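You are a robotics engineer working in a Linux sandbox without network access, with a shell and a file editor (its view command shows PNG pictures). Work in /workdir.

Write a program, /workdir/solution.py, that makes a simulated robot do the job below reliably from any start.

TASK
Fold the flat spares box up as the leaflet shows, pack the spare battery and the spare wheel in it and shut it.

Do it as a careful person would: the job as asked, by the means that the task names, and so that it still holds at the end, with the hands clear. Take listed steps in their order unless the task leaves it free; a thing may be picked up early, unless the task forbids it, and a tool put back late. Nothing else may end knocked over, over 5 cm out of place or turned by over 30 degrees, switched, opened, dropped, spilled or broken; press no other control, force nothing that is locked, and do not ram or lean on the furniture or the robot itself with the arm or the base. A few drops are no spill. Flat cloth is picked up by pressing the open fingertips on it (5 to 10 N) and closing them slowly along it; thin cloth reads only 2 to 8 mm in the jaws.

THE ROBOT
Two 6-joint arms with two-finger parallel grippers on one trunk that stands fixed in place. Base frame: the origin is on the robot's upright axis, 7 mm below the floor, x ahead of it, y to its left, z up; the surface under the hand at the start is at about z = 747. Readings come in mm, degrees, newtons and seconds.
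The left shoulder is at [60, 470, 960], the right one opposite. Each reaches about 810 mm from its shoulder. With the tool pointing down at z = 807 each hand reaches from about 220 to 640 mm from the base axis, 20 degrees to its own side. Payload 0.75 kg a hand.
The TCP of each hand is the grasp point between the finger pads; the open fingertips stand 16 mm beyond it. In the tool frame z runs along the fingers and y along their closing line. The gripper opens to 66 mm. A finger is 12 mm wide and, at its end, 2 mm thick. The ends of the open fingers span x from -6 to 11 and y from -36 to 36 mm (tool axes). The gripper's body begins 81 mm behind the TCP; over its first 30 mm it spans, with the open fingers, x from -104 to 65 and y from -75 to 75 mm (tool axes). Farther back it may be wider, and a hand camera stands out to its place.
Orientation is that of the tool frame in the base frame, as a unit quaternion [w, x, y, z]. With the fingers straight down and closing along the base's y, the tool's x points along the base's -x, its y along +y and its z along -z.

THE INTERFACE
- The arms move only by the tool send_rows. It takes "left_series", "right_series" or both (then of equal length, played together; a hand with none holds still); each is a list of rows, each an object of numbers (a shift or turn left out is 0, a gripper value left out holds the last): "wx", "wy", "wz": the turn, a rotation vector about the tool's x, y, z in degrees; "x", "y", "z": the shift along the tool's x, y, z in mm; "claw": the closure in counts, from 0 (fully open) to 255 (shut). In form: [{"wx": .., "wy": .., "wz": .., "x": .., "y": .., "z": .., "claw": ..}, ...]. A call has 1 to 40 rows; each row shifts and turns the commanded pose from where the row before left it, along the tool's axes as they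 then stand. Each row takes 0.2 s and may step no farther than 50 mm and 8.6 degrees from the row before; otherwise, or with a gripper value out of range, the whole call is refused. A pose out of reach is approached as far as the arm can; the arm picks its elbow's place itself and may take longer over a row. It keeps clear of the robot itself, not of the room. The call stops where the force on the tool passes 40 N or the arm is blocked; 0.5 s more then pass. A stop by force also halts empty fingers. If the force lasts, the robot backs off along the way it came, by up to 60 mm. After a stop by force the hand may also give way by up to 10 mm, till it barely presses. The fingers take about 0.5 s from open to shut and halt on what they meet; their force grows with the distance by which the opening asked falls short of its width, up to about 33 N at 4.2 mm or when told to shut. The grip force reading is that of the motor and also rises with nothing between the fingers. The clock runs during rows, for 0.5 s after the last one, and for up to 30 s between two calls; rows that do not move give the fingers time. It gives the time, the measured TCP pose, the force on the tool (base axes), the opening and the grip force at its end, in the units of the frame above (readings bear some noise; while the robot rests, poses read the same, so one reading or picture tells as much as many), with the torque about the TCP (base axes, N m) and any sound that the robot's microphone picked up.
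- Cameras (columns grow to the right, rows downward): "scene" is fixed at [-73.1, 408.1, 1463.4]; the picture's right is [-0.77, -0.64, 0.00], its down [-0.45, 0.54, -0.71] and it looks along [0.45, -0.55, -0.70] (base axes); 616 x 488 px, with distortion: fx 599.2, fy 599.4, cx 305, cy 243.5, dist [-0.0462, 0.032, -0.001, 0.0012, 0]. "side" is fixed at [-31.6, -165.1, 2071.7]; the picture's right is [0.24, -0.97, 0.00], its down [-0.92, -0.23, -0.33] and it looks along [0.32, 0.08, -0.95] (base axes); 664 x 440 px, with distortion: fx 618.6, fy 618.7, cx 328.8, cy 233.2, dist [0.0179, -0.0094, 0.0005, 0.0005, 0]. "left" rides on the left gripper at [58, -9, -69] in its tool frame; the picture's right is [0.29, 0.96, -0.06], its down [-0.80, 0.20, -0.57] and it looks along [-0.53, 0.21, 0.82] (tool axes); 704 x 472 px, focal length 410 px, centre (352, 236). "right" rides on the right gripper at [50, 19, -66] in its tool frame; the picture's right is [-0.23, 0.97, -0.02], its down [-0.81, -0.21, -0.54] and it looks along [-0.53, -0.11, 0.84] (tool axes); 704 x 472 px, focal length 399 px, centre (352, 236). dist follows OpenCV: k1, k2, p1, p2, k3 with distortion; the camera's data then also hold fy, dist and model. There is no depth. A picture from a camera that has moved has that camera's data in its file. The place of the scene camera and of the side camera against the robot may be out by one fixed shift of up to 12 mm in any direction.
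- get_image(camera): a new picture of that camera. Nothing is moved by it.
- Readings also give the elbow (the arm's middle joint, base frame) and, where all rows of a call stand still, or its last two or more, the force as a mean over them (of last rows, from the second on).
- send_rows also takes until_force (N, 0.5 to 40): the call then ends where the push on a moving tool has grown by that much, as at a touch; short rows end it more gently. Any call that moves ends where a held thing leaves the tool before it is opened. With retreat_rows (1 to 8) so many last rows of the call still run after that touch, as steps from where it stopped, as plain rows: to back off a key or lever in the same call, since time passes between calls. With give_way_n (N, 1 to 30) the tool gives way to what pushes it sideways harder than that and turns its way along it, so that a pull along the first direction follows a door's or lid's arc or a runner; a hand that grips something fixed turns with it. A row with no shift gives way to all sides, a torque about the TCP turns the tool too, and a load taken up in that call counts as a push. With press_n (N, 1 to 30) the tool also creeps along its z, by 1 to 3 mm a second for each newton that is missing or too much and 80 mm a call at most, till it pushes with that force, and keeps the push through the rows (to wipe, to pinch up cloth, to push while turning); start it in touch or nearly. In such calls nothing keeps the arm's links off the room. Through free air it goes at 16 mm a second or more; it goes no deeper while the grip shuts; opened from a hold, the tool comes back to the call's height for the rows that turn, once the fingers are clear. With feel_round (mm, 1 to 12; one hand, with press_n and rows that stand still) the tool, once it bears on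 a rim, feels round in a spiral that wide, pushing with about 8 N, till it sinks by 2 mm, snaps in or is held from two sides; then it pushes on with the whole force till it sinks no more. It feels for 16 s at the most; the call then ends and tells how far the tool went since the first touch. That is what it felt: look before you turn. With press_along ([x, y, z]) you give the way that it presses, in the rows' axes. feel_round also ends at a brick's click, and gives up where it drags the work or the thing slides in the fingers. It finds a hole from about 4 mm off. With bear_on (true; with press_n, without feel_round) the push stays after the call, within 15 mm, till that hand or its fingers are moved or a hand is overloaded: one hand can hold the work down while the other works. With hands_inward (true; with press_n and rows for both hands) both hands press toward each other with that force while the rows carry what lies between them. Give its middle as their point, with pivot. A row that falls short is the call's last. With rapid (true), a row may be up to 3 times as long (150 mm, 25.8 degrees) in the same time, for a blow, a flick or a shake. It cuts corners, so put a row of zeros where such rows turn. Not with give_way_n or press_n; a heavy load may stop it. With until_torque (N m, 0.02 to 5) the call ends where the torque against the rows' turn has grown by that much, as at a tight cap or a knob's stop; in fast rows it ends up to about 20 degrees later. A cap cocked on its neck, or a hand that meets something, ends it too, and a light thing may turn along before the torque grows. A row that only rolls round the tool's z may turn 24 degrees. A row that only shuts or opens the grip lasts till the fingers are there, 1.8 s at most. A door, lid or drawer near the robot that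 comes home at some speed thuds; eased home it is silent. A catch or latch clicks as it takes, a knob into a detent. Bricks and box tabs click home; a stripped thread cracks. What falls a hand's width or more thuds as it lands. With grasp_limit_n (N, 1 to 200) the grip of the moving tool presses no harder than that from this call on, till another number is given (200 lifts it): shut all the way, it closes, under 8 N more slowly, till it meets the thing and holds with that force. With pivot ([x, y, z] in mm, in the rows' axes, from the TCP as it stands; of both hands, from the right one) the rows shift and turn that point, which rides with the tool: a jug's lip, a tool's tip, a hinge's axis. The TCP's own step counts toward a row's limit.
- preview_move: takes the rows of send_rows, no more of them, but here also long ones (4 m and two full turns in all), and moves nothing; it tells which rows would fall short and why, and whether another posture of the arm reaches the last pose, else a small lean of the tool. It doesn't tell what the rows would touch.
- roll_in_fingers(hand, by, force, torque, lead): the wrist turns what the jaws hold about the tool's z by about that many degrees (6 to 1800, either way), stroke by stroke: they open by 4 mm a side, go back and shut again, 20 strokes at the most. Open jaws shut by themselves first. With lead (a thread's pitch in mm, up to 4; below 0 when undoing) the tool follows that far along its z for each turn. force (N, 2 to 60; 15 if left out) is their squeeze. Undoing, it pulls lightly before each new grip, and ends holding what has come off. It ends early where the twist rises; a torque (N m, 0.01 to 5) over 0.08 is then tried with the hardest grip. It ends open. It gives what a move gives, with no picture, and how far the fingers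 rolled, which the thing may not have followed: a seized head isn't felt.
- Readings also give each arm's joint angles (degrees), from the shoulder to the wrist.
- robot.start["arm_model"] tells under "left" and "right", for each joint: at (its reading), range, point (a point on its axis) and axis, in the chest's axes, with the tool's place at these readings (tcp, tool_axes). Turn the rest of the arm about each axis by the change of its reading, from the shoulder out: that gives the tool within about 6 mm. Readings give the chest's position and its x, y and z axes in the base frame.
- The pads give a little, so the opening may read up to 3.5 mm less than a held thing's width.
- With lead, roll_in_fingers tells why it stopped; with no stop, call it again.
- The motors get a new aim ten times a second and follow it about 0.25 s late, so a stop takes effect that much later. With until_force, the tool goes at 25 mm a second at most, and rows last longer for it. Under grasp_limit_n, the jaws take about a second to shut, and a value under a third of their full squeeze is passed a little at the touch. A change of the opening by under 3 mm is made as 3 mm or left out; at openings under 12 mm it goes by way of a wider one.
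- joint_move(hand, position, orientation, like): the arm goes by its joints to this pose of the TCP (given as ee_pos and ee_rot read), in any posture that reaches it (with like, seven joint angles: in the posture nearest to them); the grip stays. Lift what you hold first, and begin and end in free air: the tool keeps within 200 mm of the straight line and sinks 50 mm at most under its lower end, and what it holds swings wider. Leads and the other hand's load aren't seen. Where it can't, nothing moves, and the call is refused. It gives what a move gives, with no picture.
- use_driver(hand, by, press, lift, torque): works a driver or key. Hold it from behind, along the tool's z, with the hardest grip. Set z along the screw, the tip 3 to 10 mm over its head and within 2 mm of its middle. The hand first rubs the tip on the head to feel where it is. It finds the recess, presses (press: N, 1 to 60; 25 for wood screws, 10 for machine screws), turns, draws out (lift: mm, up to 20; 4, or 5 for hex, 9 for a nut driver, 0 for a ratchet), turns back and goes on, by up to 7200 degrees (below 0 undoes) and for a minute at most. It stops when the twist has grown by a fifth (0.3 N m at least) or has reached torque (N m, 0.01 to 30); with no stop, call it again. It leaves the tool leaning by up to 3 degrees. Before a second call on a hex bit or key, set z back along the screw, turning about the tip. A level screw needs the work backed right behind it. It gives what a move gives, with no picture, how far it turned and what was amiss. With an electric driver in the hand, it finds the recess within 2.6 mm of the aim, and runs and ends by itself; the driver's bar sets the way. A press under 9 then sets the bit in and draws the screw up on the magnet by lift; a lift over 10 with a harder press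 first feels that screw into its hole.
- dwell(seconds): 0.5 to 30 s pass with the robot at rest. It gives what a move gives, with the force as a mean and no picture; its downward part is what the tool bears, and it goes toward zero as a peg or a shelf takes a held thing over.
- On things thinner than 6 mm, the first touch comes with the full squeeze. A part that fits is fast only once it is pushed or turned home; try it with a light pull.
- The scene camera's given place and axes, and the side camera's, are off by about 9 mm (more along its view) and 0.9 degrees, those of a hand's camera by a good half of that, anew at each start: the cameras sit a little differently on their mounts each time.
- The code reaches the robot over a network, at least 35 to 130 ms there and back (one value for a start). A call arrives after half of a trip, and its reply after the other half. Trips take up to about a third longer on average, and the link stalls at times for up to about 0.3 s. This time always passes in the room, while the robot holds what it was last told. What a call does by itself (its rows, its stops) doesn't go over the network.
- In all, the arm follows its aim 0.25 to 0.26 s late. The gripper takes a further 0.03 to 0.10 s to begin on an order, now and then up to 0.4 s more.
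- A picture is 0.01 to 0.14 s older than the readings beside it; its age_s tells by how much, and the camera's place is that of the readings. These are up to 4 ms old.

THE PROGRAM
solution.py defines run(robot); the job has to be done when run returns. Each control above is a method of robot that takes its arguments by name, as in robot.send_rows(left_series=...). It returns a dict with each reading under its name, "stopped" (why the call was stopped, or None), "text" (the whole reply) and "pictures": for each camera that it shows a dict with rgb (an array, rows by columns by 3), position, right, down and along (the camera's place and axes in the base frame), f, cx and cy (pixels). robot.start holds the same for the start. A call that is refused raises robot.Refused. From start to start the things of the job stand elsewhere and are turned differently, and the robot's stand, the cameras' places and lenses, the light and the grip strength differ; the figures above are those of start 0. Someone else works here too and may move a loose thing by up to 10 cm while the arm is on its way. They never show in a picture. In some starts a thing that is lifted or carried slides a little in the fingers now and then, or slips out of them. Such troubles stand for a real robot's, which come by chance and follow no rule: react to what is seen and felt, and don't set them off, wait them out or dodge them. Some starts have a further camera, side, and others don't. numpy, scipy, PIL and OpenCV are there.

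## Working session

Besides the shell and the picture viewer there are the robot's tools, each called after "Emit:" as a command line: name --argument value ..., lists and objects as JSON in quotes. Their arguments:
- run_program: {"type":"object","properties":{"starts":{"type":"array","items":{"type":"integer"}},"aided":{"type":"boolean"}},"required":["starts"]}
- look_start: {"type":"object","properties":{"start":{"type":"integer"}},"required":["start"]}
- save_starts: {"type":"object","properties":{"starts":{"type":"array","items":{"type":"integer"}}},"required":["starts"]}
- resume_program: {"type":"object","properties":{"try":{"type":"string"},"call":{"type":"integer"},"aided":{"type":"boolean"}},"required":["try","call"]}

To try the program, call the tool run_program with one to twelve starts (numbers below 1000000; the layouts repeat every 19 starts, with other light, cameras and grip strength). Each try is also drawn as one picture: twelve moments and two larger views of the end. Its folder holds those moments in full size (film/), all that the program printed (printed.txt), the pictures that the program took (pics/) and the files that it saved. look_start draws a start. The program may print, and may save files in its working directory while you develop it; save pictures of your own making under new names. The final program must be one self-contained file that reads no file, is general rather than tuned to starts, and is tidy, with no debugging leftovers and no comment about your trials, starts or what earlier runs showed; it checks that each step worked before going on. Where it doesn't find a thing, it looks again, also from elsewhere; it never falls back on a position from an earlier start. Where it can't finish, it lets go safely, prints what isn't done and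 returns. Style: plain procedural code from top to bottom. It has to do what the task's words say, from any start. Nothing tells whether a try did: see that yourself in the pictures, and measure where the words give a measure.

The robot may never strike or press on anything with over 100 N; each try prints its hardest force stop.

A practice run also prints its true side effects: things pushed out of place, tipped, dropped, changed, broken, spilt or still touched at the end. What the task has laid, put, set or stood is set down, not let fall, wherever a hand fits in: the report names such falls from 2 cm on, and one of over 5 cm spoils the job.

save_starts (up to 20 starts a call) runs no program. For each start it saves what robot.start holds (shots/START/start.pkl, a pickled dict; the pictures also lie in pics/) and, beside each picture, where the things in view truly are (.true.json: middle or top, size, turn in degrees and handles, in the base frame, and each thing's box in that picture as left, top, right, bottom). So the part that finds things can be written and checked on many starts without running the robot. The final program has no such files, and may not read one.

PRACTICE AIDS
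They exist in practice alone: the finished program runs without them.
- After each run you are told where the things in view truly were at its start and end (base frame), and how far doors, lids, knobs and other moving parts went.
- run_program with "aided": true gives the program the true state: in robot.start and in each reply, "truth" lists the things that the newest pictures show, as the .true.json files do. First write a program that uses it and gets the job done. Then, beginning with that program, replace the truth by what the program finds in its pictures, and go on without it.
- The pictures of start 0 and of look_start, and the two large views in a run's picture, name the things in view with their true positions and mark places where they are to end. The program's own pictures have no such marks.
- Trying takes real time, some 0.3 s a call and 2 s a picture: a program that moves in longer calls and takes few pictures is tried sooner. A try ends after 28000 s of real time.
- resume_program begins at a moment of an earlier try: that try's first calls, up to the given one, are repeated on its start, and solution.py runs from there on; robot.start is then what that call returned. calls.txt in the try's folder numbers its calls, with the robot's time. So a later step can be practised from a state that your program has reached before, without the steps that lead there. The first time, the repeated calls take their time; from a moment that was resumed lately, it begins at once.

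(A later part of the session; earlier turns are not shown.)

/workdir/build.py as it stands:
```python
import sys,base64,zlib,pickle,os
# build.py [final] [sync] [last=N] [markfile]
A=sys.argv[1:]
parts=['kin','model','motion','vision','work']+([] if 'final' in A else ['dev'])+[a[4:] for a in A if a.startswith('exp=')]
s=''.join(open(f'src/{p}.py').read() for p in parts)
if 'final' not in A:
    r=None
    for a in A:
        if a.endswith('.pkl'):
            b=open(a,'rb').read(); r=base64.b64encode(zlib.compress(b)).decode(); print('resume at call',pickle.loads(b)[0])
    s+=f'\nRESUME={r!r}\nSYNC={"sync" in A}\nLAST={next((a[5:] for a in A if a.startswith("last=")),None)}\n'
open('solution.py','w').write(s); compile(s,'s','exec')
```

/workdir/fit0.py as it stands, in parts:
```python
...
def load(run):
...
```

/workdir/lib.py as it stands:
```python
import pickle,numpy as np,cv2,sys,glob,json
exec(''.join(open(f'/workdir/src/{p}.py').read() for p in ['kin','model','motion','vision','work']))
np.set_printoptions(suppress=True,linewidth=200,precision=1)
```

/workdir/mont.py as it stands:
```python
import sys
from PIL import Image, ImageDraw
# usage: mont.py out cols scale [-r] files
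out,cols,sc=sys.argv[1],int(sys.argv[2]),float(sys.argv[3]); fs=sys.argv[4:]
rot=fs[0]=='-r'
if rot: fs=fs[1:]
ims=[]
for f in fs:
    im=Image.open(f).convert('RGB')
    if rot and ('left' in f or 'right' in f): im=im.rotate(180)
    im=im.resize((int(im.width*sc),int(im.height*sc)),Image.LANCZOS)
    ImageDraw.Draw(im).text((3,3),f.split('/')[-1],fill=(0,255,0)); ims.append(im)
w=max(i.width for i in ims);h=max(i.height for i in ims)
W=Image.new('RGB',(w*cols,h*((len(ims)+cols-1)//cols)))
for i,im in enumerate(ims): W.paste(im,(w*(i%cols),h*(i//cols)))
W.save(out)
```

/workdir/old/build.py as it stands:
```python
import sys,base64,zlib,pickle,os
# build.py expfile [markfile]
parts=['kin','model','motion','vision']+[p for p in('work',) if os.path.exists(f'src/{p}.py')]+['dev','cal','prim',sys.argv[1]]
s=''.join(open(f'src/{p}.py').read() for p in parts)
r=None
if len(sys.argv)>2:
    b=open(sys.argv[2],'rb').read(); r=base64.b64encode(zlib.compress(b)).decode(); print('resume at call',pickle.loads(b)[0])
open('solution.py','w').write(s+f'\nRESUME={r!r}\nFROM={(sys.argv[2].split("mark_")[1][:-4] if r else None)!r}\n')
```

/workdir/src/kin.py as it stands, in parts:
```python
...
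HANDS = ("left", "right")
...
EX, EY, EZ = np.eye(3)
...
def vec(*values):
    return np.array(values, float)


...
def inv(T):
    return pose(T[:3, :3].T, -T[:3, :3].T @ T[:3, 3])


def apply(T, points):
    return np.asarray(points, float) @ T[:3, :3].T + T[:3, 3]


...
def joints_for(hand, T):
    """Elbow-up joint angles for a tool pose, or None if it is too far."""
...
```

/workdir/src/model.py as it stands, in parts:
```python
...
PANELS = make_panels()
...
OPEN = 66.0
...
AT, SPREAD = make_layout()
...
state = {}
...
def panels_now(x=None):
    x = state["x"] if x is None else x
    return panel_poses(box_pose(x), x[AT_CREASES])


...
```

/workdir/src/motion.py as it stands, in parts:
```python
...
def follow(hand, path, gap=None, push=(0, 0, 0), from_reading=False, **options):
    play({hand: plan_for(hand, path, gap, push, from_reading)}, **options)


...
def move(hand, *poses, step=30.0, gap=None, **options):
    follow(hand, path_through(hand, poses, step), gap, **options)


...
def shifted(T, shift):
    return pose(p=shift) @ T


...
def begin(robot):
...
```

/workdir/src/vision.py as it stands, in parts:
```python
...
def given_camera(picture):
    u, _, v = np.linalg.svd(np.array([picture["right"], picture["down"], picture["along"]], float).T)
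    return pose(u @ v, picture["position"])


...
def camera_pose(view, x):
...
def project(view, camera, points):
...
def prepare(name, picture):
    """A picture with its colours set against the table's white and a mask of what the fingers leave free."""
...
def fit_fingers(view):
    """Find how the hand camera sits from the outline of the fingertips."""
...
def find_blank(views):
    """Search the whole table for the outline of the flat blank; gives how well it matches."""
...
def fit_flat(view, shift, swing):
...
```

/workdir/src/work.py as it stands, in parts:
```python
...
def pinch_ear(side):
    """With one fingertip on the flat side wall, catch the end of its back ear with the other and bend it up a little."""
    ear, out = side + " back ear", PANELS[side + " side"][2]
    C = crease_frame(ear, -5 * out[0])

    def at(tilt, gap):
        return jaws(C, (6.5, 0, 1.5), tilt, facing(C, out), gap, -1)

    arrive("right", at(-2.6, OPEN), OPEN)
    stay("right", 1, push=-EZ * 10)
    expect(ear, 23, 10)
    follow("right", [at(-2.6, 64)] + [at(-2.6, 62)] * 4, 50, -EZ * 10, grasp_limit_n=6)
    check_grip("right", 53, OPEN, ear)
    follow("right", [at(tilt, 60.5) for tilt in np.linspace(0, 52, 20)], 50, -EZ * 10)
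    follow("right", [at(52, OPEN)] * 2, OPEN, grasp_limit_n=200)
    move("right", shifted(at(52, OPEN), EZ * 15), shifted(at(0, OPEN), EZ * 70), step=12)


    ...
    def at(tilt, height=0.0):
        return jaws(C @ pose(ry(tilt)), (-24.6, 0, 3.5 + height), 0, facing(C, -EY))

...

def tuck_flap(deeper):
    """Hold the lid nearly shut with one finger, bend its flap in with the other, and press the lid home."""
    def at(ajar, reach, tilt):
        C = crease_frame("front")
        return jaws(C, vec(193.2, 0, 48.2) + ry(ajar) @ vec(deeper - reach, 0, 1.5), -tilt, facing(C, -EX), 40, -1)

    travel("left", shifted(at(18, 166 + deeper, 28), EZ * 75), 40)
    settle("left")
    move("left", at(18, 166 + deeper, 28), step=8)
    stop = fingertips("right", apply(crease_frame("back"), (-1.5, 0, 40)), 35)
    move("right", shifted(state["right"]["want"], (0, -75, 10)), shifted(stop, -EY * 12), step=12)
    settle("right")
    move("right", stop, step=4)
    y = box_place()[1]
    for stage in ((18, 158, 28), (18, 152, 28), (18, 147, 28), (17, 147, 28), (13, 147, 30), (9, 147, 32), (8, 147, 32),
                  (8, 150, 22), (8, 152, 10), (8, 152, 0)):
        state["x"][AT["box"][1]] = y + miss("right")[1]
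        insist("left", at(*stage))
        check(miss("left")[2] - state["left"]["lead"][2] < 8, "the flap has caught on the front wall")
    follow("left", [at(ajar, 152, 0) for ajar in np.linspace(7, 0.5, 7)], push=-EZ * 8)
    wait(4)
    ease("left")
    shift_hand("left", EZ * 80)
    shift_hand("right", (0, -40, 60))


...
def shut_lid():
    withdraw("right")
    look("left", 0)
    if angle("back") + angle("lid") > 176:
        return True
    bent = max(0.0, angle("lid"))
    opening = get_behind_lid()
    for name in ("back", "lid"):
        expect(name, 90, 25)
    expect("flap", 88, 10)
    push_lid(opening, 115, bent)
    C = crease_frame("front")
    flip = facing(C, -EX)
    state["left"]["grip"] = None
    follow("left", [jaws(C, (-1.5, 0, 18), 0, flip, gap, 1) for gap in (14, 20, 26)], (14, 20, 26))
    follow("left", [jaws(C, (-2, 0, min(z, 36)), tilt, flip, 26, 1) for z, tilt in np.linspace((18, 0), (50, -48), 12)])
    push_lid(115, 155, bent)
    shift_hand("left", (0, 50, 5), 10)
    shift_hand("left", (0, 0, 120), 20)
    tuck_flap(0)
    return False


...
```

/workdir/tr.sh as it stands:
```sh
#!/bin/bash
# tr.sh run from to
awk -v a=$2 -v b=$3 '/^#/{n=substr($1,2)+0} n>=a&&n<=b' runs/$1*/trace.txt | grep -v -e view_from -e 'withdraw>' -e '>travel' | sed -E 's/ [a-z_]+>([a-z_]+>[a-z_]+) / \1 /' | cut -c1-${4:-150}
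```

View /workdir/runs/062_start10/film.png

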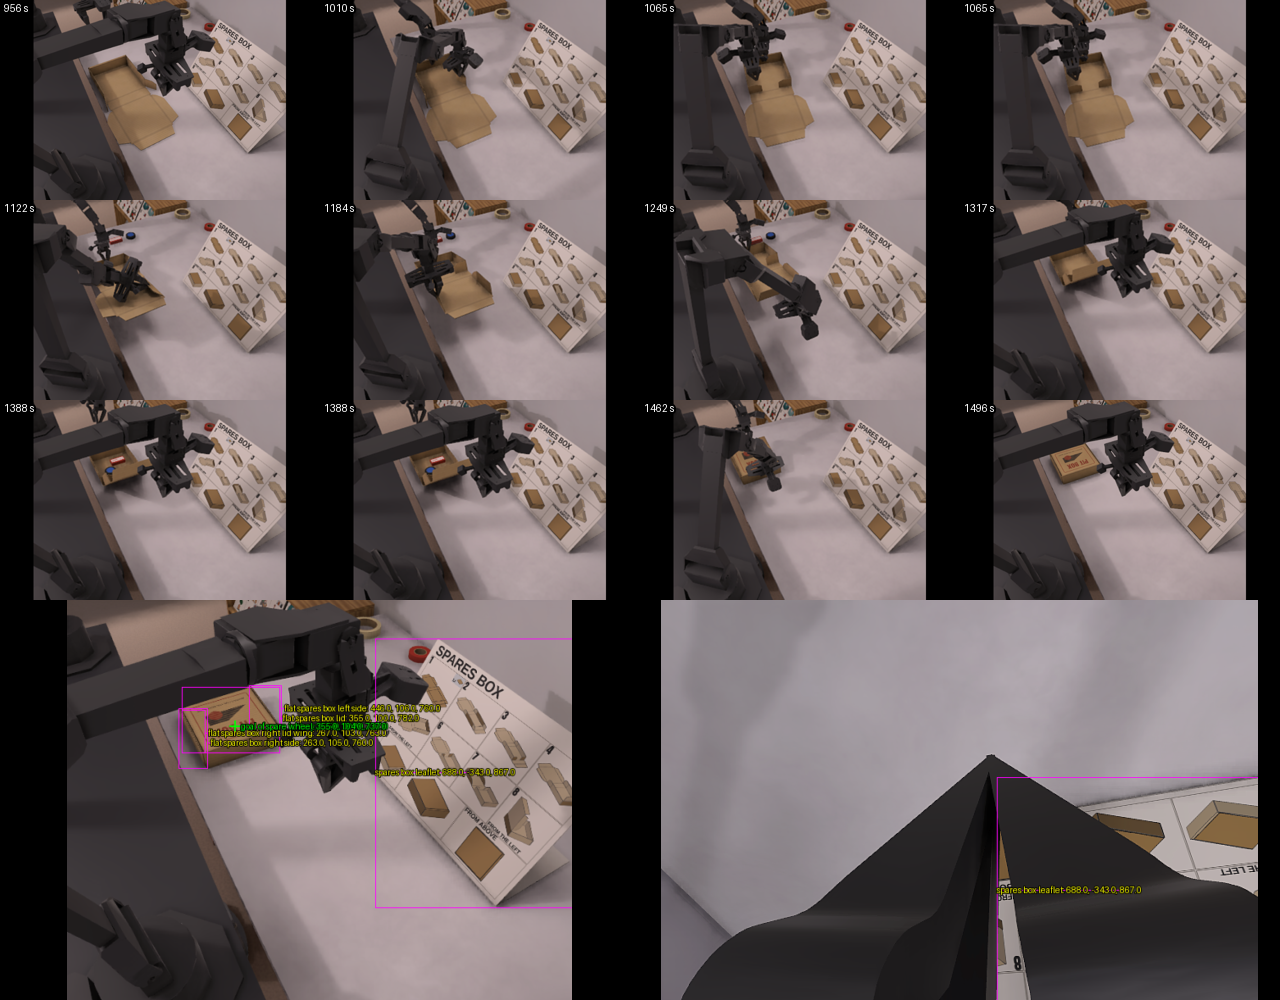

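```bash
cd /workdir && for r in 059_start10 059_start0; do grep -e pinch_ear -e "^==" runs/$r/trace.txt | grep -v -e settle -e travel | head -27| sed -E 's/ [a-z_]+>([a-z_]+>[a-z_]+) / /' | grep -v == ; done
```

```text
#103 r g66/0 F(3,2,4) m(0,-2,2) | (324,-152,2) 0
#108 r g66/0 F(-3,-1,4) m(-1,-1,0) | (324,-152,2) 0
#109 r g66/0 F(2,0,14) m(-1,-1,0) | (324,-152,2) 0
#110 r g62/6 F(-3,-6,18) m(-1,-2,0) | (325,-153,2) 0
#111 r g52/6 F(-10,-13,15) m(0,-4,-1) | (325,-151,3) 0 fbe=55
#112 r g66/0 F(11,12,-7) m(2,-1,3) | (325,-150,3) 0 fbe=24
#113 r g66/0 F(10,7,-3) m(0,-1,-1) | (325,-150,3) 0
#169 r g66/0 F(2,3,4) m(-2,0,1) | (391,-107,-6) 0
#172 r g66/0 F(-4,-3,5) m(0,1,1) | (391,-107,-6) 0
#173 r g66/0 F(0,0,12) m(0,1,0) | (391,-107,-6) 0
#174 r g61/5 F(-3,-6,13) m(0,-1,0) | (390,-108,-6) 0
#175 r g49/0 F(-5,-11,10) m(-1,-3,-3) | (391,-106,-6) 0 nbe=13
#176 r g65/0 F(5,10,-3) m(1,-1,2) | (393,-101,-6) 0 nbe=11
#177 r g66/0 F(6,7,-3) m(1,-1,0) | (402,-105,-10) 0
#183 r g66/0 F(2,2,4) m(-2,1,-1) | (402,-105,-10) 0
#188 r g66/0 F(-3,-4,5) m(0,0,1) | (402,-105,-10) 0
#189 r g66/0 F(-3,-2,18) m(0,0,0) | (402,-105,-10) 0
#190 r g59/5 F(-4,-4,12) m(0,-1,0) | (402,-106,-10) 0
#191 r g50/3 F(-6,-13,10) m(0,-1,-1) | (403,-104,-10) 0 nbe=66
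#192 r g66/0 F(7,12,-6) m(1,-1,2) | (404,-102,-11) 0 nbe=30
#193 r g66/0 F(6,8,-4) m(1,1,1) | (404,-102,-11) 0
#103 r g66/0 F(2,2,4) m(1,0,-1) | (328,-139,-2) 0
#108 r g66/0 F(0,-2,4) m(-1,0,0) | (328,-139,-2) 0
#109 r g66/0 F(3,1,12) m(-1,0,-2) | (328,-139,-2) 0
#110 r g61/7 F(-3,-3,10) m(-1,0,-2) | (328,-139,-2) 0
#111 r g51/7 F(-11,-12,13) m(-2,-3,-4) | (328,-137,-2) 0 fbe=54
#112 r g66/0 F(10,11,-6) m(1,-1,1) | (329,-135,-2) 0 fbe=23
#113 r g66/0 F(10,6,-4) m(2,1,0) | (329,-135,-2) 0
#171 r g66/0 F(2,2,4) m(-2,1,0) | (396,-107,-8) 0
#173 r g66/0 F(-4,-3,4) m(-1,1,0) | (396,-107,-8) 0
#174 r g66/0 F(-3,-3,16) m(-1,1,-1) | (396,-107,-8) 0
#175 r g61/8 F(-2,-4,13) m(-1,-1,-1) | (396,-108,-8) 0
#176 r g50/0 F(-5,-12,8) m(-2,-2,-5) | (397,-105,-8) 0 nbe=11
#177 r g66/0 F(5,12,-5) m(-1,-2,-1) | (398,-101,-8) 0
#178 r g66/0 F(6,8,-4) m(0,0,-2) | (397,-96,-8) 0
#184 r g66/0 F(2,2,4) m(-2,-1,0) | (397,-96,-8) 0
#189 r g66/0 F(-4,-3,4) m(0,3,1) | (397,-96,-8) 0
#190 r g66/0 F(-3,-2,9) m(0,1,-1) | (397,-96,-8) 0
#191 r g60/7 F(-2,-4,11) m(0,0,-1) | (397,-98,-8) 0
#192 r g51/3 F(-7,-12,10) m(-1,0,-4) | (400,-92,-9) 0 nbe=62
#193 r g66/0 F(6,12,-6) m(1,1,0) | (401,-90,-9) 0 nbe=29
#194 r g66/0 F(5,8,-2) m(1,1,-1) | (401,-90,-9) 0
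```

```bash
cd /workdir && python3 - <<'E'
p='src/work.py'; s=open(p).read()
s=s.replace('''    follow("right", [at(52, OPEN)] * 2, OPEN, grasp_limit_n=200)
    move("right", shifted(at(52, OPEN), EZ * 15), shifted(at(0, OPEN), EZ * 70), step=12)
''','''    follow("right", [shifted(at(52, OPEN), EZ * height) for height in (3, 7, 12, 20)], OPEN, grasp_limit_n=200)
    move("right", shifted(at(0, OPEN), EZ * 75), step=12)
''')
s=s.replace("def tuck_flap(deeper):","def tuck_flap():").replace("vec(deeper - reach, 0, 1.5)","vec(-reach, 0, 1.5)").replace("166 + deeper","166").replace("tuck_flap(0)","tuck_flap()")
open(p,'w').write(s)
E
python3 build.py sync
```

```text
(no output)
```

Emit:
run_program --starts '[2,13,17,8]' --aided true

```text
start 2: the program ran to its end; ended at 2649 s after 1344 calls; force stops 0; side effects: none; picture: runs/063_start2/film.png
truly, at the start (base frame, mm): flat spares box middle [464.0, -113.0, 743.0], turned -167.0 degrees; spare battery middle [395.0, 226.0, 751.0], turned -21.0 degrees; flat spares box inside top [465.0, -114.0, 744.0], turned -167.0 degrees; spare wheel middle [477.0, 269.0, 751.0], turned -88.0 degrees; flat spares box right side middle [352.0, -138.0, 743.0], turned to 0.0 degrees (shut 90.0, open 0.0); flat spares box right back ear middle [378.0, -256.0, 743.0], turned to 0.0 degrees (shut 90.0, open 0.0); flat spares box right front ear middle [325.0, -19.0, 743.0], turned to -0.0 degrees (shut 90.0, open 0.0); flat spares box inner wall middle [426.0, 58.0, 743.0], turned to 0.0 degrees (shut 90.0, open 0.0); flat spares box back wall middle [491.0, -231.0, 743.0], turned to -0.0 degrees (shut 90.0, open 0.0); flat spares box front wall middle [438.0, 5.0, 743.0], turned to -0.0 degrees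 (shut 90.0, open 0.0); flat spares box wall top middle [432.0, 32.0, 743.0], turned to -0.0 degrees (shut 90.0, open 0.0); flat spares box right lid wing middle [414.0, -370.0, 743.0], turned to 0.0 degrees (shut 90.0, open 0.0); flat spares box left side middle [577.0, -87.0, 743.0], turned to 0.0 degrees (shut 90.0, open 0.0); flat spares box left front ear middle [550.0, 32.0, 743.0], turned to -0.0 degrees (shut 90.0, open 0.0); flat spares box lid middle [516.0, -343.0, 743.0], turned to 0.0 degrees (shut 90.0, open 0.0); flat spares box left back ear middle [603.0, -205.0, 743.0], turned to 0.0 degrees (shut 90.0, open 0.0)
truly, at the end (base frame, mm): flat spares box middle [365.0, 125.0, 743.0], turned -178.0 degrees; spare battery middle [382.0, 135.0, 754.0], turned 1.0 degrees; flat spares box inside top [365.0, 124.0, 744.0], turned -178.0 degrees; spare wheel middle [322.0, 84.0, 754.0], turned -89.0 degrees; flat spares box wall top middle [362.0, 219.0, 791.0], turned to 82.3 degrees (shut 90.0, open 0.0); flat spares box front wall middle [362.0, 222.0, 767.0], turned to 89.5 degrees (shut 90.0, open 0.0); flat spares box inner wall middle [362.0, 215.0, 768.0], turned to 96.7 degrees (shut 90.0, open 0.0); flat spares box right front ear middle [299.0, 217.0, 767.0], turned to 89.6 degrees (shut 90.0, open 0.0); flat spares box left front ear middle [424.0, 221.0, 768.0], turned to 89.9 degrees (shut 90.0, open 0.0); flat spares box lid flap middle [371.0, -65.0, 957.0], turned to 73.1 degrees (shut 90.0, open 0.0); flat spares box right side middle [273.0, 122.0, 767.0], turned to 89.4 degrees (shut 90.0, open 0.0); flat spares box left side middle [457.0, 128.0, 767.0], turned to 88.7 degrees (shut 90.0, open 0.0); flat spares box lid middle [370.0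, -42.0, 861.0], turned to 20.8 degrees (shut 90.0, open 0.0); flat spares box right lid wing middle [281.0, -30.0, 871.0], turned to 84.4 degrees (shut 90.0, open 0.0); flat spares box left lid wing middle [462.0, -24.0, 871.0], turned to 73.2 degrees (shut 90.0, open 0.0)
truly, parts that move: flat spares box right side turns from 90 (shut) to 0 (open) degrees: 0 at the start, -1.7 to 150.9 on the way, 89.4 at the end; flat spares box right back ear turns from 90 (shut) to 0 (open) degrees: 0 at the start, -45.5 to 155.5 on the way, 92.2 at the end; flat spares box right front ear turns from 90 (shut) to 0 (open) degrees: -0 at the start, -45.6 to 143.9 on the way, 89.6 at the end; flat spares box inner wall turns from 90 (shut) to 0 (open) degrees: 0 at the start, 0 to 108.9 on the way, 96.7 at the end; flat spares box back wall turns from 90 (shut) to 0 (open) degrees: -0 at the start, -6.8 to 91.3 on the way, 45.1 at the end; flat spares box front wall turns from 90 (shut) to 0 (open) degrees: -0 at the start, -0 to 90.5 on the way, 89.5 at the end; flat spares box wall top turns from 90 (shut) to 0 (open) degrees: -0 at the start, -0 to 97.7 on the way, 82.3 at the end; flat spares box right lid wing turns from 90 (shut) to 0 (open) degrees: 0 at the start, 0 to 141.9 on the way, 84.4 at the end

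start 13: the program ran to its end; ended at 716 s after 397 calls; force stops 0; side effects: none; picture: runs/063_start13/film.png
truly, at the start (base frame, mm): flat spares box middle [353.0, -229.0, 739.0], turned 131.0 degrees; spare battery middle [456.0, 53.0, 747.0], turned -10.0 degrees; flat spares box inside top [352.0, -230.0, 740.0], turned 131.0 degrees; spare wheel middle [294.0, 68.0, 746.0], turned -101.0 degrees; flat spares box left side middle [429.0, -317.0, 739.0], turned to 0.0 degrees (shut 90.0, open 0.0); flat spares box left back ear middle [337.0, -395.0, 739.0], turned to 0.0 degrees (shut 90.0, open 0.0); flat spares box back wall middle [262.0, -308.0, 739.0], turned to -0.0 degrees (shut 90.0, open 0.0); flat spares box right front ear middle [371.0, -62.0, 739.0], turned to -0.0 degrees (shut 90.0, open 0.0); spares box leaflet middle [643.0, -308.0, 870.0], turned -101.0 degrees; flat spares box left front ear middle [521.0, -237.0, 739.0], turned to -0.0 degrees (shut 90.0, open 0.0); flat spares box front wall middle [445.0, -150.0, 739.0], turned to -0.0 degrees (shut 90.0, open 0.0); flat spares box right side middle [278.0, -141.0, 739.0], turned to 0.0 degrees (shut 90.0, open 0.0); flat spares box right back ear middle [187.0, -220.0, 739.0], turned to 0.0 degrees (shut 90.0, open 0.0); flat spares box wall top middle [466.0, -133.0, 739.0], turned to -0.0 degrees (shut 90.0, open 0.0); flat spares box left lid wing middle [241.0, -466.0, 739.0], turned to 0.0 degrees (shut 90.0, open 0.0); flat spares box lid middle [174.0, -383.0, 739.0], turned to 0.0 degrees (shut 90.0, open 0.0)
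truly, at the end (base frame, mm): flat spares box middle [325.0, -150.0, 739.0], turned 175.0 degrees; spare battery middle [439.0, 294.0, 747.0], turned 0.0 degrees; flat spares box inside top [325.0, -152.0, 740.0], turned 175.0 degrees; spare wheel middle [522.0, 295.0, 746.0], turned -101.0 degrees; flat spares box lid middle [303.0, -385.0, 739.0], turned to 0.0 degrees (shut 90.0, open 0.0); flat spares box left lid wing middle [408.0, -399.0, 739.0], turned to 0.0 degrees (shut 90.0, open 0.0); flat spares box lid flap middle [292.0, -496.0, 739.0], turned to -0.0 degrees (shut 90.0, open 0.0); flat spares box right lid wing middle [197.0, -379.0, 739.0], turned to 0.1 degrees (shut 90.0, open 0.0); flat spares box back wall middle [314.0, -271.0, 739.0], turned to -0.0 degrees (shut 90.0, open 0.0); flat spares box left back ear middle [429.0, -281.0, 739.0], turned to 0.2 degrees (shut 90.0, open 0.0); flat spares box right back ear middle [199.0, -259.0, 739.0], turned to 0.0 degrees (shut 90.0, open 0.0); spares box leaflet middle [643.0, -308.0, 870.0], turned -101.0 degrees; flat spares box left side middle [440.0, -161.0, 739.0], turned to 0.0 degrees (shut 90.0, open 0.0); flat spares box right side middle [210.0, -139.0, 739.0], turned to 0.0 degrees (shut 90.0, open 0.0)
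truly, parts that move: flat spares box left side turns from 90 (shut) to 0 (open) degrees: 0 at the start, 0 to 0 on the way, 0 at the end; flat spares box left back ear turns from 90 (shut) to 0 (open) degrees: 0 at the start, 0 to 0.2 on the way, 0.2 at the end; flat spares box back wall turns from 90 (shut) to 0 (open) degrees: -0 at the start, -0 to -0 on the way, -0 at the end; flat spares box right front ear turns from 90 (shut) to 0 (open) degrees: -0 at the start, -0 to -0 on the way, 0 at the end; flat spares box left front ear turns from 90 (shut) to 0 (open) degrees: -0 at the start, -0 to -0 on the way, -0 at the end; flat spares box front wall turns from 90 (shut) to 0 (open) degrees: -0 at the start, -0 to -0 on the way, 0 at the end; flat spares box right side turns from 90 (shut) to 0 (open) degrees: 0 at the start, 0 to 0 on the way, 0 at the end; flat spares box right back ear turns from 90 (shut) to 0 (open) degrees: 0 at the start, 0 to 0.1 on the way, 0 at the end

start 17: the program ran to its end; ended at 159 s after 97 calls; force stops 0; side effects: none; picture: runs/063_start17/film.png
truly, at the start (base frame, mm): flat spares box middle [326.0, -220.0, 746.0], turned 174.0 degrees; spare battery middle [397.0, 127.0, 754.0], turned 10.0 degrees; flat spares box inside top [326.0, -222.0, 748.0], turned 174.0 degrees; spare wheel middle [291.0, 127.0, 754.0], turned -79.0 degrees; spares box leaflet middle [591.0, -304.0, 877.0], turned -91.0 degrees; flat spares box left back ear middle [428.0, -352.0, 746.0], turned to 0.0 degrees (shut 90.0, open 0.0); flat spares box left lid wing middle [406.0, -470.0, 746.0], turned to 0.0 degrees (shut 90.0, open 0.0); flat spares box left side middle [441.0, -232.0, 746.0], turned to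 0.0 degrees (shut 90.0, open 0.0); flat spares box inner wall middle [345.0, -46.0, 746.0], turned to 0.0 degrees (shut 90.0, open 0.0); flat spares box back wall middle [313.0, -340.0, 746.0], turned to -0.0 degrees (shut 90.0, open 0.0); flat spares box wall top middle [342.0, -73.0, 746.0], turned to -0.0 degrees (shut 90.0, open 0.0); flat spares box lid middle [301.0, -455.0, 746.0], turned to 0.0 degrees (shut 90.0, open 0.0); flat spares box front wall middle [339.0, -100.0, 746.0], turned to -0.0 degrees (shut 90.0, open 0.0); flat spares box right front ear middle [224.0, -86.0, 746.0], turned to -0.0 degrees (shut 90.0, open 0.0); flat spares box left front ear middle [454.0, -111.0, 746.0], turned to -0.0 degrees (shut 90.0, open 0.0); flat spares box lid flap middle [289.0, -565.0, 746.0], turned to 0.0 degrees (shut 90.0, open 0.0)
truly, at the end (base frame, mm): flat spares box middle [326.0, -220.0, 746.0], turned 174.0 degrees; spare battery middle [397.0, 127.0, 754.0], turned 10.0 degrees; flat spares box inside top [326.0, -222.0, 748.0], turned 174.0 degrees; spare wheel middle [291.0, 127.0, 754.0], turned -79.0 degrees; flat spares box lid middle [301.0, -455.0, 746.0], turned to 0.0 degrees (shut 90.0, open 0.0); flat spares box left lid wing middle [406.0, -470.0, 746.0], turned to 0.0 degrees (shut 90.0, open 0.0); flat spares box back wall middle [313.0, -340.0, 746.0], turned to -0.0 degrees (shut 90.0, open 0.0); flat spares box left back ear middle [428.0, -352.0, 746.0], turned to 0.0 degrees (shut 90.0, open 0.0); flat spares box right lid wing middle [196.0, -447.0, 746.0], turned to 0.0 degrees (shut 90.0, open 0.0); flat spares box lid flap middle [289.0, -565.0, 746.0], turned to 0.0 degrees (shut 90.0, open 0.0); flat spares box right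 back ear middle [199.0, -327.0, 746.0], turned to 0.0 degrees (shut 90.0, open 0.0); spares box leaflet middle [591.0, -304.0, 877.0], turned -91.0 degrees; flat spares box left side middle [441.0, -232.0, 746.0], turned to 0.0 degrees (shut 90.0, open 0.0); flat spares box right side middle [211.0, -208.0, 746.0], turned to 0.0 degrees (shut 90.0, open 0.0); flat spares box front wall middle [339.0, -100.0, 746.0], turned to -0.0 degrees (shut 90.0, open 0.0); flat spares box left front ear middle [454.0, -111.0, 746.0], turned to -0.0 degrees (shut 90.0, open 0.0)
truly, parts that move: flat spares box left back ear turns from 90 (shut) to 0 (open) degrees: 0 at the start, 0 to 0 on the way, 0 at the end; flat spares box left lid wing turns from 90 (shut) to 0 (open) degrees: 0 at the start, 0 to 0 on the way, 0 at the end; flat spares box left side turns from 90 (shut) to 0 (open) degrees: 0 at the start, 0 to 0 on the way, 0 at the end; flat spares box inner wall turns from 90 (shut) to 0 (open) degrees: 0 at the start, 0 to 0 on the way, 0 at the end; flat spares box back wall turns from 90 (shut) to 0 (open) degrees: -0 at the start, -0 to -0 on the way, -0 at the end; flat spares box wall top turns from 90 (shut) to 0 (open) degrees: -0 at the start, -0 to -0 on the way, -0 at the end; flat spares box lid turns from 90 (shut) to 0 (open) degrees: 0 at the start, 0 to 0 on the way, 0 at the end; flat spares box front wall turns from 90 (shut) to 0 (open) degrees: -0 at the start, -0 to -0 on the way, -0 at the end

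start 8: the program ran to its end; ended at 236 s after 135 calls; force stops 0; side effects: none; picture: runs/063_start8/film.png
truly, at the start (base frame, mm): flat spares box middle [292.0, -41.0, 751.0], turned -173.0 degrees; spare battery middle [422.0, 256.0, 759.0], turned 19.0 degrees; flat spares box inside top [293.0, -43.0, 753.0], turned -173.0 degrees; spare wheel middle [283.0, 226.0, 760.0], turned -91.0 degrees; flat spares box back wall middle [308.0, -161.0, 751.0], turned to -0.0 degrees (shut 90.0, open 0.0); flat spares box left back ear middle [422.0, -146.0, 751.0], turned to 0.0 degrees (shut 90.0, open 0.0); flat spares box left side middle [407.0, -26.0, 751.0], turned to 0.0 degrees (shut 90.0, open 0.0); flat spares box right back ear middle [193.0, -175.0, 751.0], turned to 0.0 degrees (shut 90.0, open 0.0); flat spares box right side middle [178.0, -56.0, 751.0], turned to 0.0 degrees (shut 90.0, open 0.0); flat spares box lid middle [322.0, -275.0, 751.0], turned to 0.0 degrees (shut 90.0, open 0.0); flat spares box left lid wing middle [428.0, -265.0, 751.0], turned to 0.0 degrees (shut 90.0, open 0.0); flat spares box front wall middle [277.0, 79.0, 751.0], turned to -0.0 degrees (shut 90.0, open 0.0); flat spares box left front ear middle [391.0, 95.0, 751.0], turned to -0.0 degrees (shut 90.0, open 0.0); spares box leaflet middle [628.0, -43.0, 883.0], turned -86.0 degrees; flat spares box inner wall middle [270.0, 133.0, 751.0], turned to 0.0 degrees (shut 90.0, open 0.0); flat spares box wall top middle [273.0, 106.0, 751.0], turned to -0.0 degrees (shut 90.0, open 0.0)
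truly, at the end (base frame, mm): flat spares box middle [292.0, -41.0, 751.0], turned -173.0 degrees; spare battery middle [422.0, 256.0, 759.0], turned 19.0 degrees; flat spares box inside top [293.0, -43.0, 753.0], turned -173.0 degrees; spare wheel middle [283.0, 226.0, 760.0], turned -91.0 degrees; flat spares box lid flap middle [336.0, -386.0, 751.0], turned to 0.0 degrees (shut 90.0, open 0.0); flat spares box lid middle [322.0, -275.0, 751.0], turned to 0.0 degrees (shut 90.0, open 0.0); flat spares box left lid wing middle [428.0, -265.0, 751.0], turned to 0.0 degrees (shut 90.0, open 0.0); flat spares box right lid wing middle [218.0, -292.0, 751.0], turned to 0.0 degrees (shut 90.0, open 0.0); flat spares box back wall middle [308.0, -161.0, 751.0], turned to -0.0 degrees (shut 90.0, open 0.0); flat spares box left back ear middle [422.0, -146.0, 751.0], turned to 0.0 degrees (shut 90.0, open 0.0); flat spares box right back ear middle [193.0, -175.0, 751.0], turned to 0.0 degrees (shut 90.0, open 0.0); flat spares box inner wall middle [270.0, 133.0, 751.0], turned to 0.0 degrees (shut 90.0, open 0.0); flat spares box wall top middle [273.0, 106.0, 751.0], turned to -0.0 degrees (shut 90.0, open 0.0); flat spares box left front ear middle [391.0, 95.0, 751.0], turned to -0.0 degrees (shut 90.0, open 0.0)
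truly, parts that move: flat spares box back wall turns from 90 (shut) to 0 (open) degrees: -0 at the start, -0 to -0 on the way, -0 at the end; flat spares box left back ear turns from 90 (shut) to 0 (open) degrees: 0 at the start, 0 to 0 on the way, 0 at the end; flat spares box left side turns from 90 (shut) to 0 (open) degrees: 0 at the start, 0 to 0 on the way, 0 at the end; flat spares box right back ear turns from 90 (shut) to 0 (open) degrees: 0 at the start, 0 to 0 on the way, 0 at the end; flat spares box right side turns from 90 (shut) to 0 (open) degrees: 0 at the start, 0 to 0 on the way, 0 at the end; flat spares box lid turns from 90 (shut) to 0 (open) degrees: 0 at the start, 0 to 0 on the way, 0 at the end; flat spares box left lid wing turns from 90 (shut) to 0 (open) degrees: 0 at the start, 0 to 0 on the way, 0 at the end; flat spares box front wall turns from 90 (shut) to 0 (open) degrees: -0 at the start, -0 to -0 on the way, -0 at the end
```

```bash
cd /workdir; cat > so.sh <<'E'
#!/bin/bash
# so.sh runprefix : compact out.txt
for d in runs/$1*; do echo "#### $d"; sed -E 's/ +/ /g; s/\[ /[/; s/^== ([0-9]+) .* (#[0-9]+) t.*/@\1/; s/\.[0-9]?([] ])/\1/g; s/ look//; s/; the commanded.*//; s/\(the readings.*//' $d/out.txt | cut -c1-${2:-130} | tr '\n' ' ' | sed 's/@/\n@/g' | cut -c1-${3:-600}; echo; done
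E
chmod +x so.sh; ./so.sh 063
```

```text
#### runs/063_start13

@0 bias [-4 2 -0 0] 
@1 
@2  #71 [348 -226 -49]  #83 ['raise_side', 'slide_blank'] left hand out of reach, approached as far as the arm can: row 30 (row 30: the arm would meet th Trying to raise the far side: the left hand fell short.  #95 [346 -163 -19]  #118 [337 -150 -13]  #140 [333 -148 -12]  #161 [330 -148 -10]  #185 [328 -148 -9]  #207 [326 -148 -8]  #229 [325 -148 -7]  #253 [323 -148 -7]  #276 [323 -147 -6]  #300 [322 -147 -6]  #326 [321 -147 -6]  #351 [321 -147 -6 ]  #374 [320 -147 -5] FAILED raise the far side 

#### runs/063_start17

@0 bias [-1 0 -1 0] 
@1 Trying to clear a place for folding: the battery is no longer where it was. Trying to clear a place for folding: the battery is no longer where it was. Trying to clear a place for folding: the battery is no longer where it was. Trying to clear a place for folding: the battery is no longer where it was. Trying to clear a place for folding: the battery is no longer where it was. Trying to clear a place for folding: the battery is no longer where it was. FAILED clear a place for folding 

#### runs/063_start2

@0 bias [-2 -0 -0 -1] 
@1 
@2  #69 [462 -113 11]  #89 [339 -147 5]  #111 [323 -147 2]  #123 [323 -140 2] fbe=1  #139 [323 -139 2] fbe=24  #156 [320 -143 2] fs=28 fbe=21  #175 [326 -143 3 ] fs=82 
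@3  #179 [326 -143 3 ]  #191 [392 -122 -6]  #205 [393 -112 -7 ] nbe=17  #219 [395 -111 -7 ] ns=28 nbe=17  #236 [394 -115 -7] ns=81 
@4 
@5  #244 [394 -115 -7]  #259 [346 7 -0]  #288 [347 8 0] ns=90 nfe=-23 nbe=-22 
@6  #292 [347 8 0]  #318 [346 9 0] fs=92 ffe=-31 fbe=-31 
@7  #324 [346 9 0]  #347 [345 8 0] nfe=84 
@8  #353 [345 8 0]  #372 [345 8 0] ffe=90 
@9  #378 [345 8 0]  #404 [345 8 -0 ] front=13  #434 [344 8 -0 ] front=90 rim=79 inner=100  #442 ['press_rim', 'stay'] heard: click, click  #452 [344 8 0] 
@10  #458 [344 8 0]  #470 [344 8 0]  #487 [343 9 -0] fbe=90 
@11  #492 [380 7 -10]  #506 [380 6 -10] nbe=89 
@12  #512 [322 1 -0] lid=-1  #531 [321 2 -0] fw=80 
@13  #537 [358 0 -0] lid=-2 fw=80  #558 [359 1 -1] nw=85 fw=80 
@14  #562 [359 1 -1] fw=80  #583 [359 0 -0] lid=-2 flap=73 fw=80 
@15  #602 [354 97 0] back=39 lid=-0 fw=80 
@16  #608 [354 97 0] lid=-0 fw=80 Trying to pack the battery: the left hand has no hold of the battery.  #633 [354 97 0] lid=-0 fw=80  #661 [354 97 0] lid=-0 fw=80 
@17  #669 [354 97 0] lid=-0 fw=80  #689 [354 97 0] lid=-0 fw=80 
@18  #697 [354 97 0] lid=-0 fw=80  #703 [354 97 0] lid=-0 fw=80  #741 [360 125 0] back=45 lid=20 flap=73 fw=81  #747 [360 125 0] back=45  #785 [361 125 0] back=45 lid=20 flap=73  #791 [361 125 0] back=45  #832 [362 125 0] back=45 lid=20 flap=73  #838 [362 125 0] back=45  #878 [363 125 0] back=45 lid=20 flap=73  #884 [363 125 0] back=45  #924 [362 124 0] back=45 lid=20 flap=73  #930 [362 124 0] back=45  #972 [364 125 -0 ] back=45 lid=20 flap=73  #978 [364 125 -0 ] back=45  #1018 [364 126 0] back=45 lid=21 flap=73  #1024 [364 126 0] back=45  #1066 [362 125 0] back=45 lid=21 flap=73  #1072 [362 1

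#### runs/063_start8

@0 Trying to find the box: the right camera does not see the flat box well. Trying to find the box: the right camera does not see the flat box well. Trying to find the box: the right camera does not see the flat box well. Trying to find the box: the right camera does not see the flat box well. Trying to find the box: the right camera does not see the flat box well. Trying to find the box: the right camera does not see the flat box well. FAILED find the box 
```

```bash
cd /workdir && ./tr.sh 063_start2 708 738 150; ./tr.sh 063_start2 610 624 130; ls runs/063_start17/pics | head -40; ls runs/063_start8/pics | head -12
```

```text
#708 get_behind_lid>put_box l g8/22 F(-8,10,8) m(0,3,-1) | (357,97,1) 0
#710 shut_lid>get_behind_lid r g0/16 F(0,-1,-6) m(0,-1,-1) | (357,97,1) 0
#711 get_behind_lid>put_box l g8/22 F(-3,6,11) m(0,2,-1) | (357,97,1) 0
#712 shut_lid>push_lid r g0/16 F(-6,-10,3) m(2,-1,1) | (357,97,1) 0 lid=22 back=90
#713 _run_code>shut_lid l g26/2 F(-8,10,2) m(0,4,-2) | (358,98,1) 0 rim=90
#714 _run_code>shut_lid l g26/1 F(1,1,3) m(0,2,-2) | (358,98,1) 0
#715 shut_lid>push_lid r g0/16 F(-8,-21,19) m(9,0,21) | (363,105,2) 0 lid=41 fw=83 nbe=100 fbe=100
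#716 shut_lid>shift_hand l g26/0 F(9,-3,-7) m(1,1,-1) | (364,107,3) 0 nbe=104 fbe=104
#717 shut_lid>shift_hand l g26/0 F(-2,0,-6) m(1,2,0) | (364,107,3) 0 fw=81 fs=91
#719 shut_lid>tuck_flap l g39/0 F(3,0,5) m(-1,0,1) | (364,108,3) 0 flap=106
#720 shut_lid>tuck_flap r g0/16 F(-6,-8,4) m(0,-1,0) | (363,113,2) 0 back=62 nbe=92 lid=22 fbe=92
#721 shut_lid>tuck_flap r g0/16 F(-8,-10,3) m(0,0,0) | (363,126,2) 0
#722 tuck_flap>insist l g40/0 F(-6,6,2) m(0,0,-1) | (363,126,2) 0
#723 tuck_flap>insist l g40/0 F(-7,6,2) m(0,-1,0) | (363,126,2) 0
#724 tuck_flap>insist l g40/0 F(-7,6,2) m(1,0,-1) | (363,126,2) 0
#725 tuck_flap>insist l g40/0 F(1,0,3) m(1,0,0) | (363,126,2) 0
#726 tuck_flap>insist l g40/0 F(3,-1,4) m(0,0,1) | (363,126,2) 0
#727 tuck_flap>insist l g40/0 F(2,-2,4) m(1,0,0) | (363,126,2) 0
#728 tuck_flap>insist l g40/0 F(2,0,3) m(-1,0,0) | (363,126,2) 0
#729 tuck_flap>insist l g40/0 F(-2,2,-7) m(-1,0,0) | (363,126,2) 0
#730 tuck_flap>insist l g40/0 F(-7,7,0) m(0,0,1) | (363,126,2) 0
#731 tuck_flap>insist l g40/0 F(-7,9,0) m(0,0,0) | (363,126,2) 0
#732 shut_lid>tuck_flap l g40/0 F(2,-2,4) m(-3,4,-6) | (363,126,2) 0
#733 tuck_flap>wait | (363,126,2) 0
#734 tuck_flap>shift_hand l g40/0 F(-1,1,-7) m(2,1,0) | (363,126,2) 0
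#735 tuck_flap>shift_hand r g0/17 F(7,9,-6) m(1,2,-1) | (363,126,2) 0 back=54 flap=73
#616 carry>arrive l g66/0 F(2,-2,4) m(0,2,0) | (357,98,1) 0
#617 arrive>settle l g66/0 F(-8,3,2) m(0,-1,-1) | (357,98,1) 0
#618 arrive>settle l g66/0 F(8,-4,-6) m(0,0,-1) | (357,98,1) 0
#619 arrive>settle l g66/0 F(-1,-1,-6) m(0,0,0) | (357,98,1) 0
#620 carry>arrive l g66/0 F(2,-2,4) m(0,1,0) | (357,98,1) 0
#621 carry>stay l g0/17 F(3,-2,3) m(-1,1,-1) | (357,98,1) 0
#624 let_go>stay l g0/18 F(4,-1,3) m(-1,1,-1) | (357,98,1) 0
000_left.json
000_left.png
000_right.json
000_right.png
000_scene.json
000_scene.png
000_side.json
000_side.png
003_left.json
003_left.png
010_right.json
010_right.png
011_scene.json
011_scene.png
012_side.json
012_side.png
014_right.json
014_right.png
017_right.json
017_right.png
020_right.json
020_right.png
022_right.json
022_right.png
025_right.json
025_right.png
029_left.json
029_left.png
032_left.json
032_left.png
035_left.json
035_left.png
037_left.json
037_left.png
040_left.json
040_left.png
044_left.json
044_left.png
046_left.json
046_left.png
000_left.json
000_left.png
000_right.json
000_right.png
000_scene.json
000_scene.png
000_side.json
000_side.png
004_left.json
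004_left.png
008_right.json
008_right.png
```

```bash
cd /workdir && ls runs/063_start2/pics | grep png | awk -F_ '$1>605 && $1<640' | tr '\n' ' '; ls runs/063_start8/pics | grep png | head -16 | tr '\n' ' '; python3 mont.py m.png 3 0.55 runs/063_start17/pics/0{44,46}_left.png $(ls runs/063_start17/pics/*left.png | sed -n 10p) $(ls runs/063_start8/pics/*right.png | sed -n 2,7p) $(ls runs/063_start2/pics/61[0-5]*left.png)
```

```text
613_right.png 615_right.png 617_right.png 619_right.png 638_right.png 000_left.png 000_right.png 000_scene.png 000_side.png 004_left.png 008_right.png 009_scene.png 010_side.png 012_right.png 015_right.png 018_right.png 020_right.png 023_right.png 032_left.png 034_right.png 035_scene.png ls: cannot access 'runs/063_start2/pics/61[0-5]*left.png': No such file or directory
```

View /workdir/m.png

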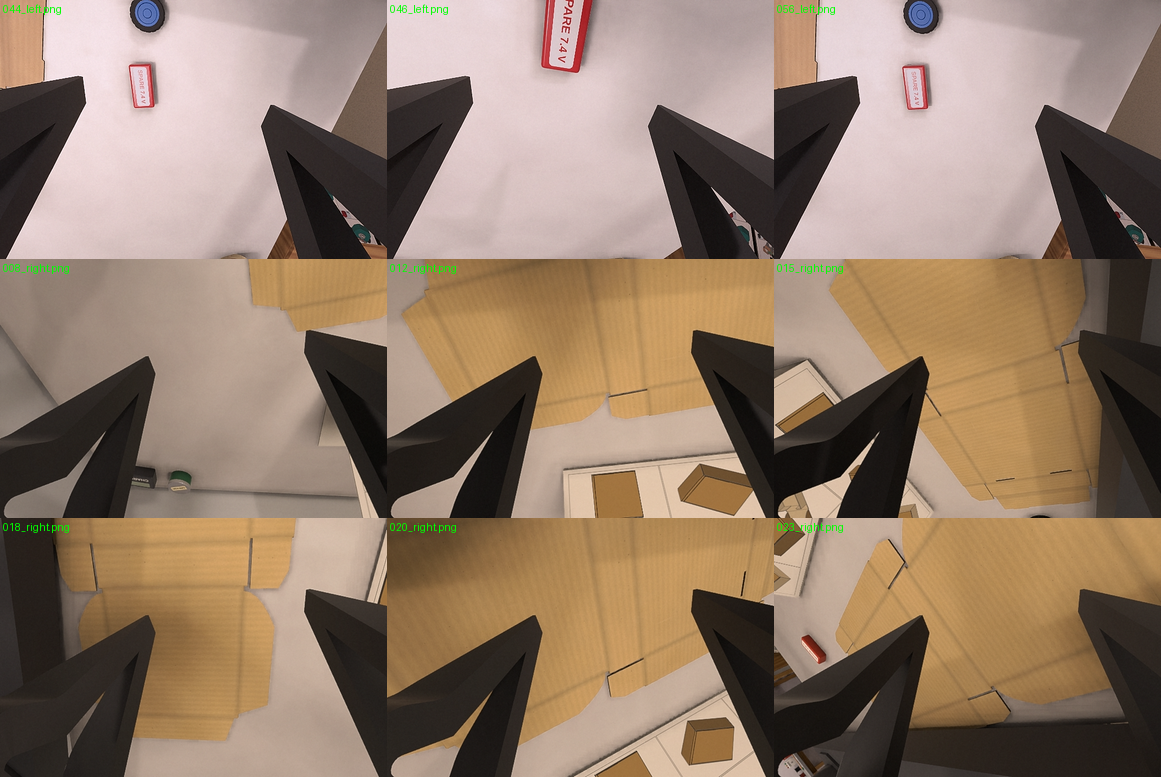

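```bash
cd /workdir && cat runs/063_start8/pics/012_right.json; cat > rp.py <<'E'
exec(open('lib.py').read())
import types
def load_pic(f):
    p=json.load(open(f[:-4]+'.json')); p['rgb']=cv2.imread(f)[:,:,::-1].copy(); name=f[:-4].split('_')[-1]
    if name in HANDS:
        q=joints_for(name,given_camera(p)@inv(state[name]['mount'])); state['reply']=dict(state['reply']); state['reply'][name+'_joint angles']=np.insert(q,2,0)
    return prepare(name,p)
def start_of(d):
    n=int(d.rstrip('/').split('start')[-1]); begin(types.SimpleNamespace(start=pickle.load(open(f'shots/{n}/start.pkl','rb'))))
def draw(view,x=None,col=(0,255,0),im=None):
    x=state['x'] if x is None else x
    im=view['rgb'][:,:,::-1].copy() if im is None else im; cam=camera_pose(view,x)
    for n,T in panels_now(x).items():
        o=PANELS[n][3]; cv2.polylines(im,[np.round(project(view,cam,apply(T,np.c_[o,np.full(len(o),1.5)]))*16).astype(np.int32)],True,col,1,cv2.LINE_AA,4)
    return im
def sheet(ims,cols,scale,out='m.png'):
    ims=[cv2.resize(i,(int(704*scale),int(472*scale)),interpolation=cv2.INTER_AREA) for i in ims]
    while len(ims)%cols: ims.append(ims[0]*0)
    cv2.imwrite(out,np.vstack([np.hstack(ims[k:k+cols]) for k in range(0,len(ims),cols)]))
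E
cat > t.py <<'E'
exec(open('rp.py').read())
d='runs/063_start8'; start_of(d)
F=[f for f in sorted(glob.glob(d+'/pics/*.png')) if '/000' not in f]
print([fit_fingers(load_pic(f)) for f in F[:2]])
V=[load_pic(f) for f in F[2:4]]
print(find_blank(V),state['x'][AT['box']]); ims=[]
for v in V: print(fit_flat(v,30,4.5),state['x'][AT['box']]); ims+=[draw(v),cv2.cvtColor((v['card']*127+128).astype(np.uint8),8)]
for f in F[4:8]:
    v=load_pic(f); print(fit_fingers(v),fit_flat(v,45,7.5),state['x'][AT['box']]); ims+=[draw(v),cv2.cvtColor((v['card']*127+128).astype(np.uint8),8)]
sheet(ims,4,0.42)
E
python3 t.py
```

```text
{"position": [233.0, -189.4, 1025.9], "right": [0.1944, 0.9805, 0.0254], "down": [0.8635, -0.1834, 0.4698], "along": [0.4654, -0.0693, -0.8824], "f": 415.9, "cx": 352.0, "cy": 236.0, "age_s": 0.043}[np.float64(0.8773584905660378), np.float64(0.9215686274509803)]
0.9979652 [ 335. -220.  742. -177.]
False [ 335. -220.  742. -177.]
False [ 335. -220.  742. -177.]
0.93 False [ 335. -220.  742. -177.]
0.83 False [ 335. -220.  742. -177.]
0.9 False [ 335. -220.  742. -177.]
0.93 False [ 335. -220.  742. -177.]
```

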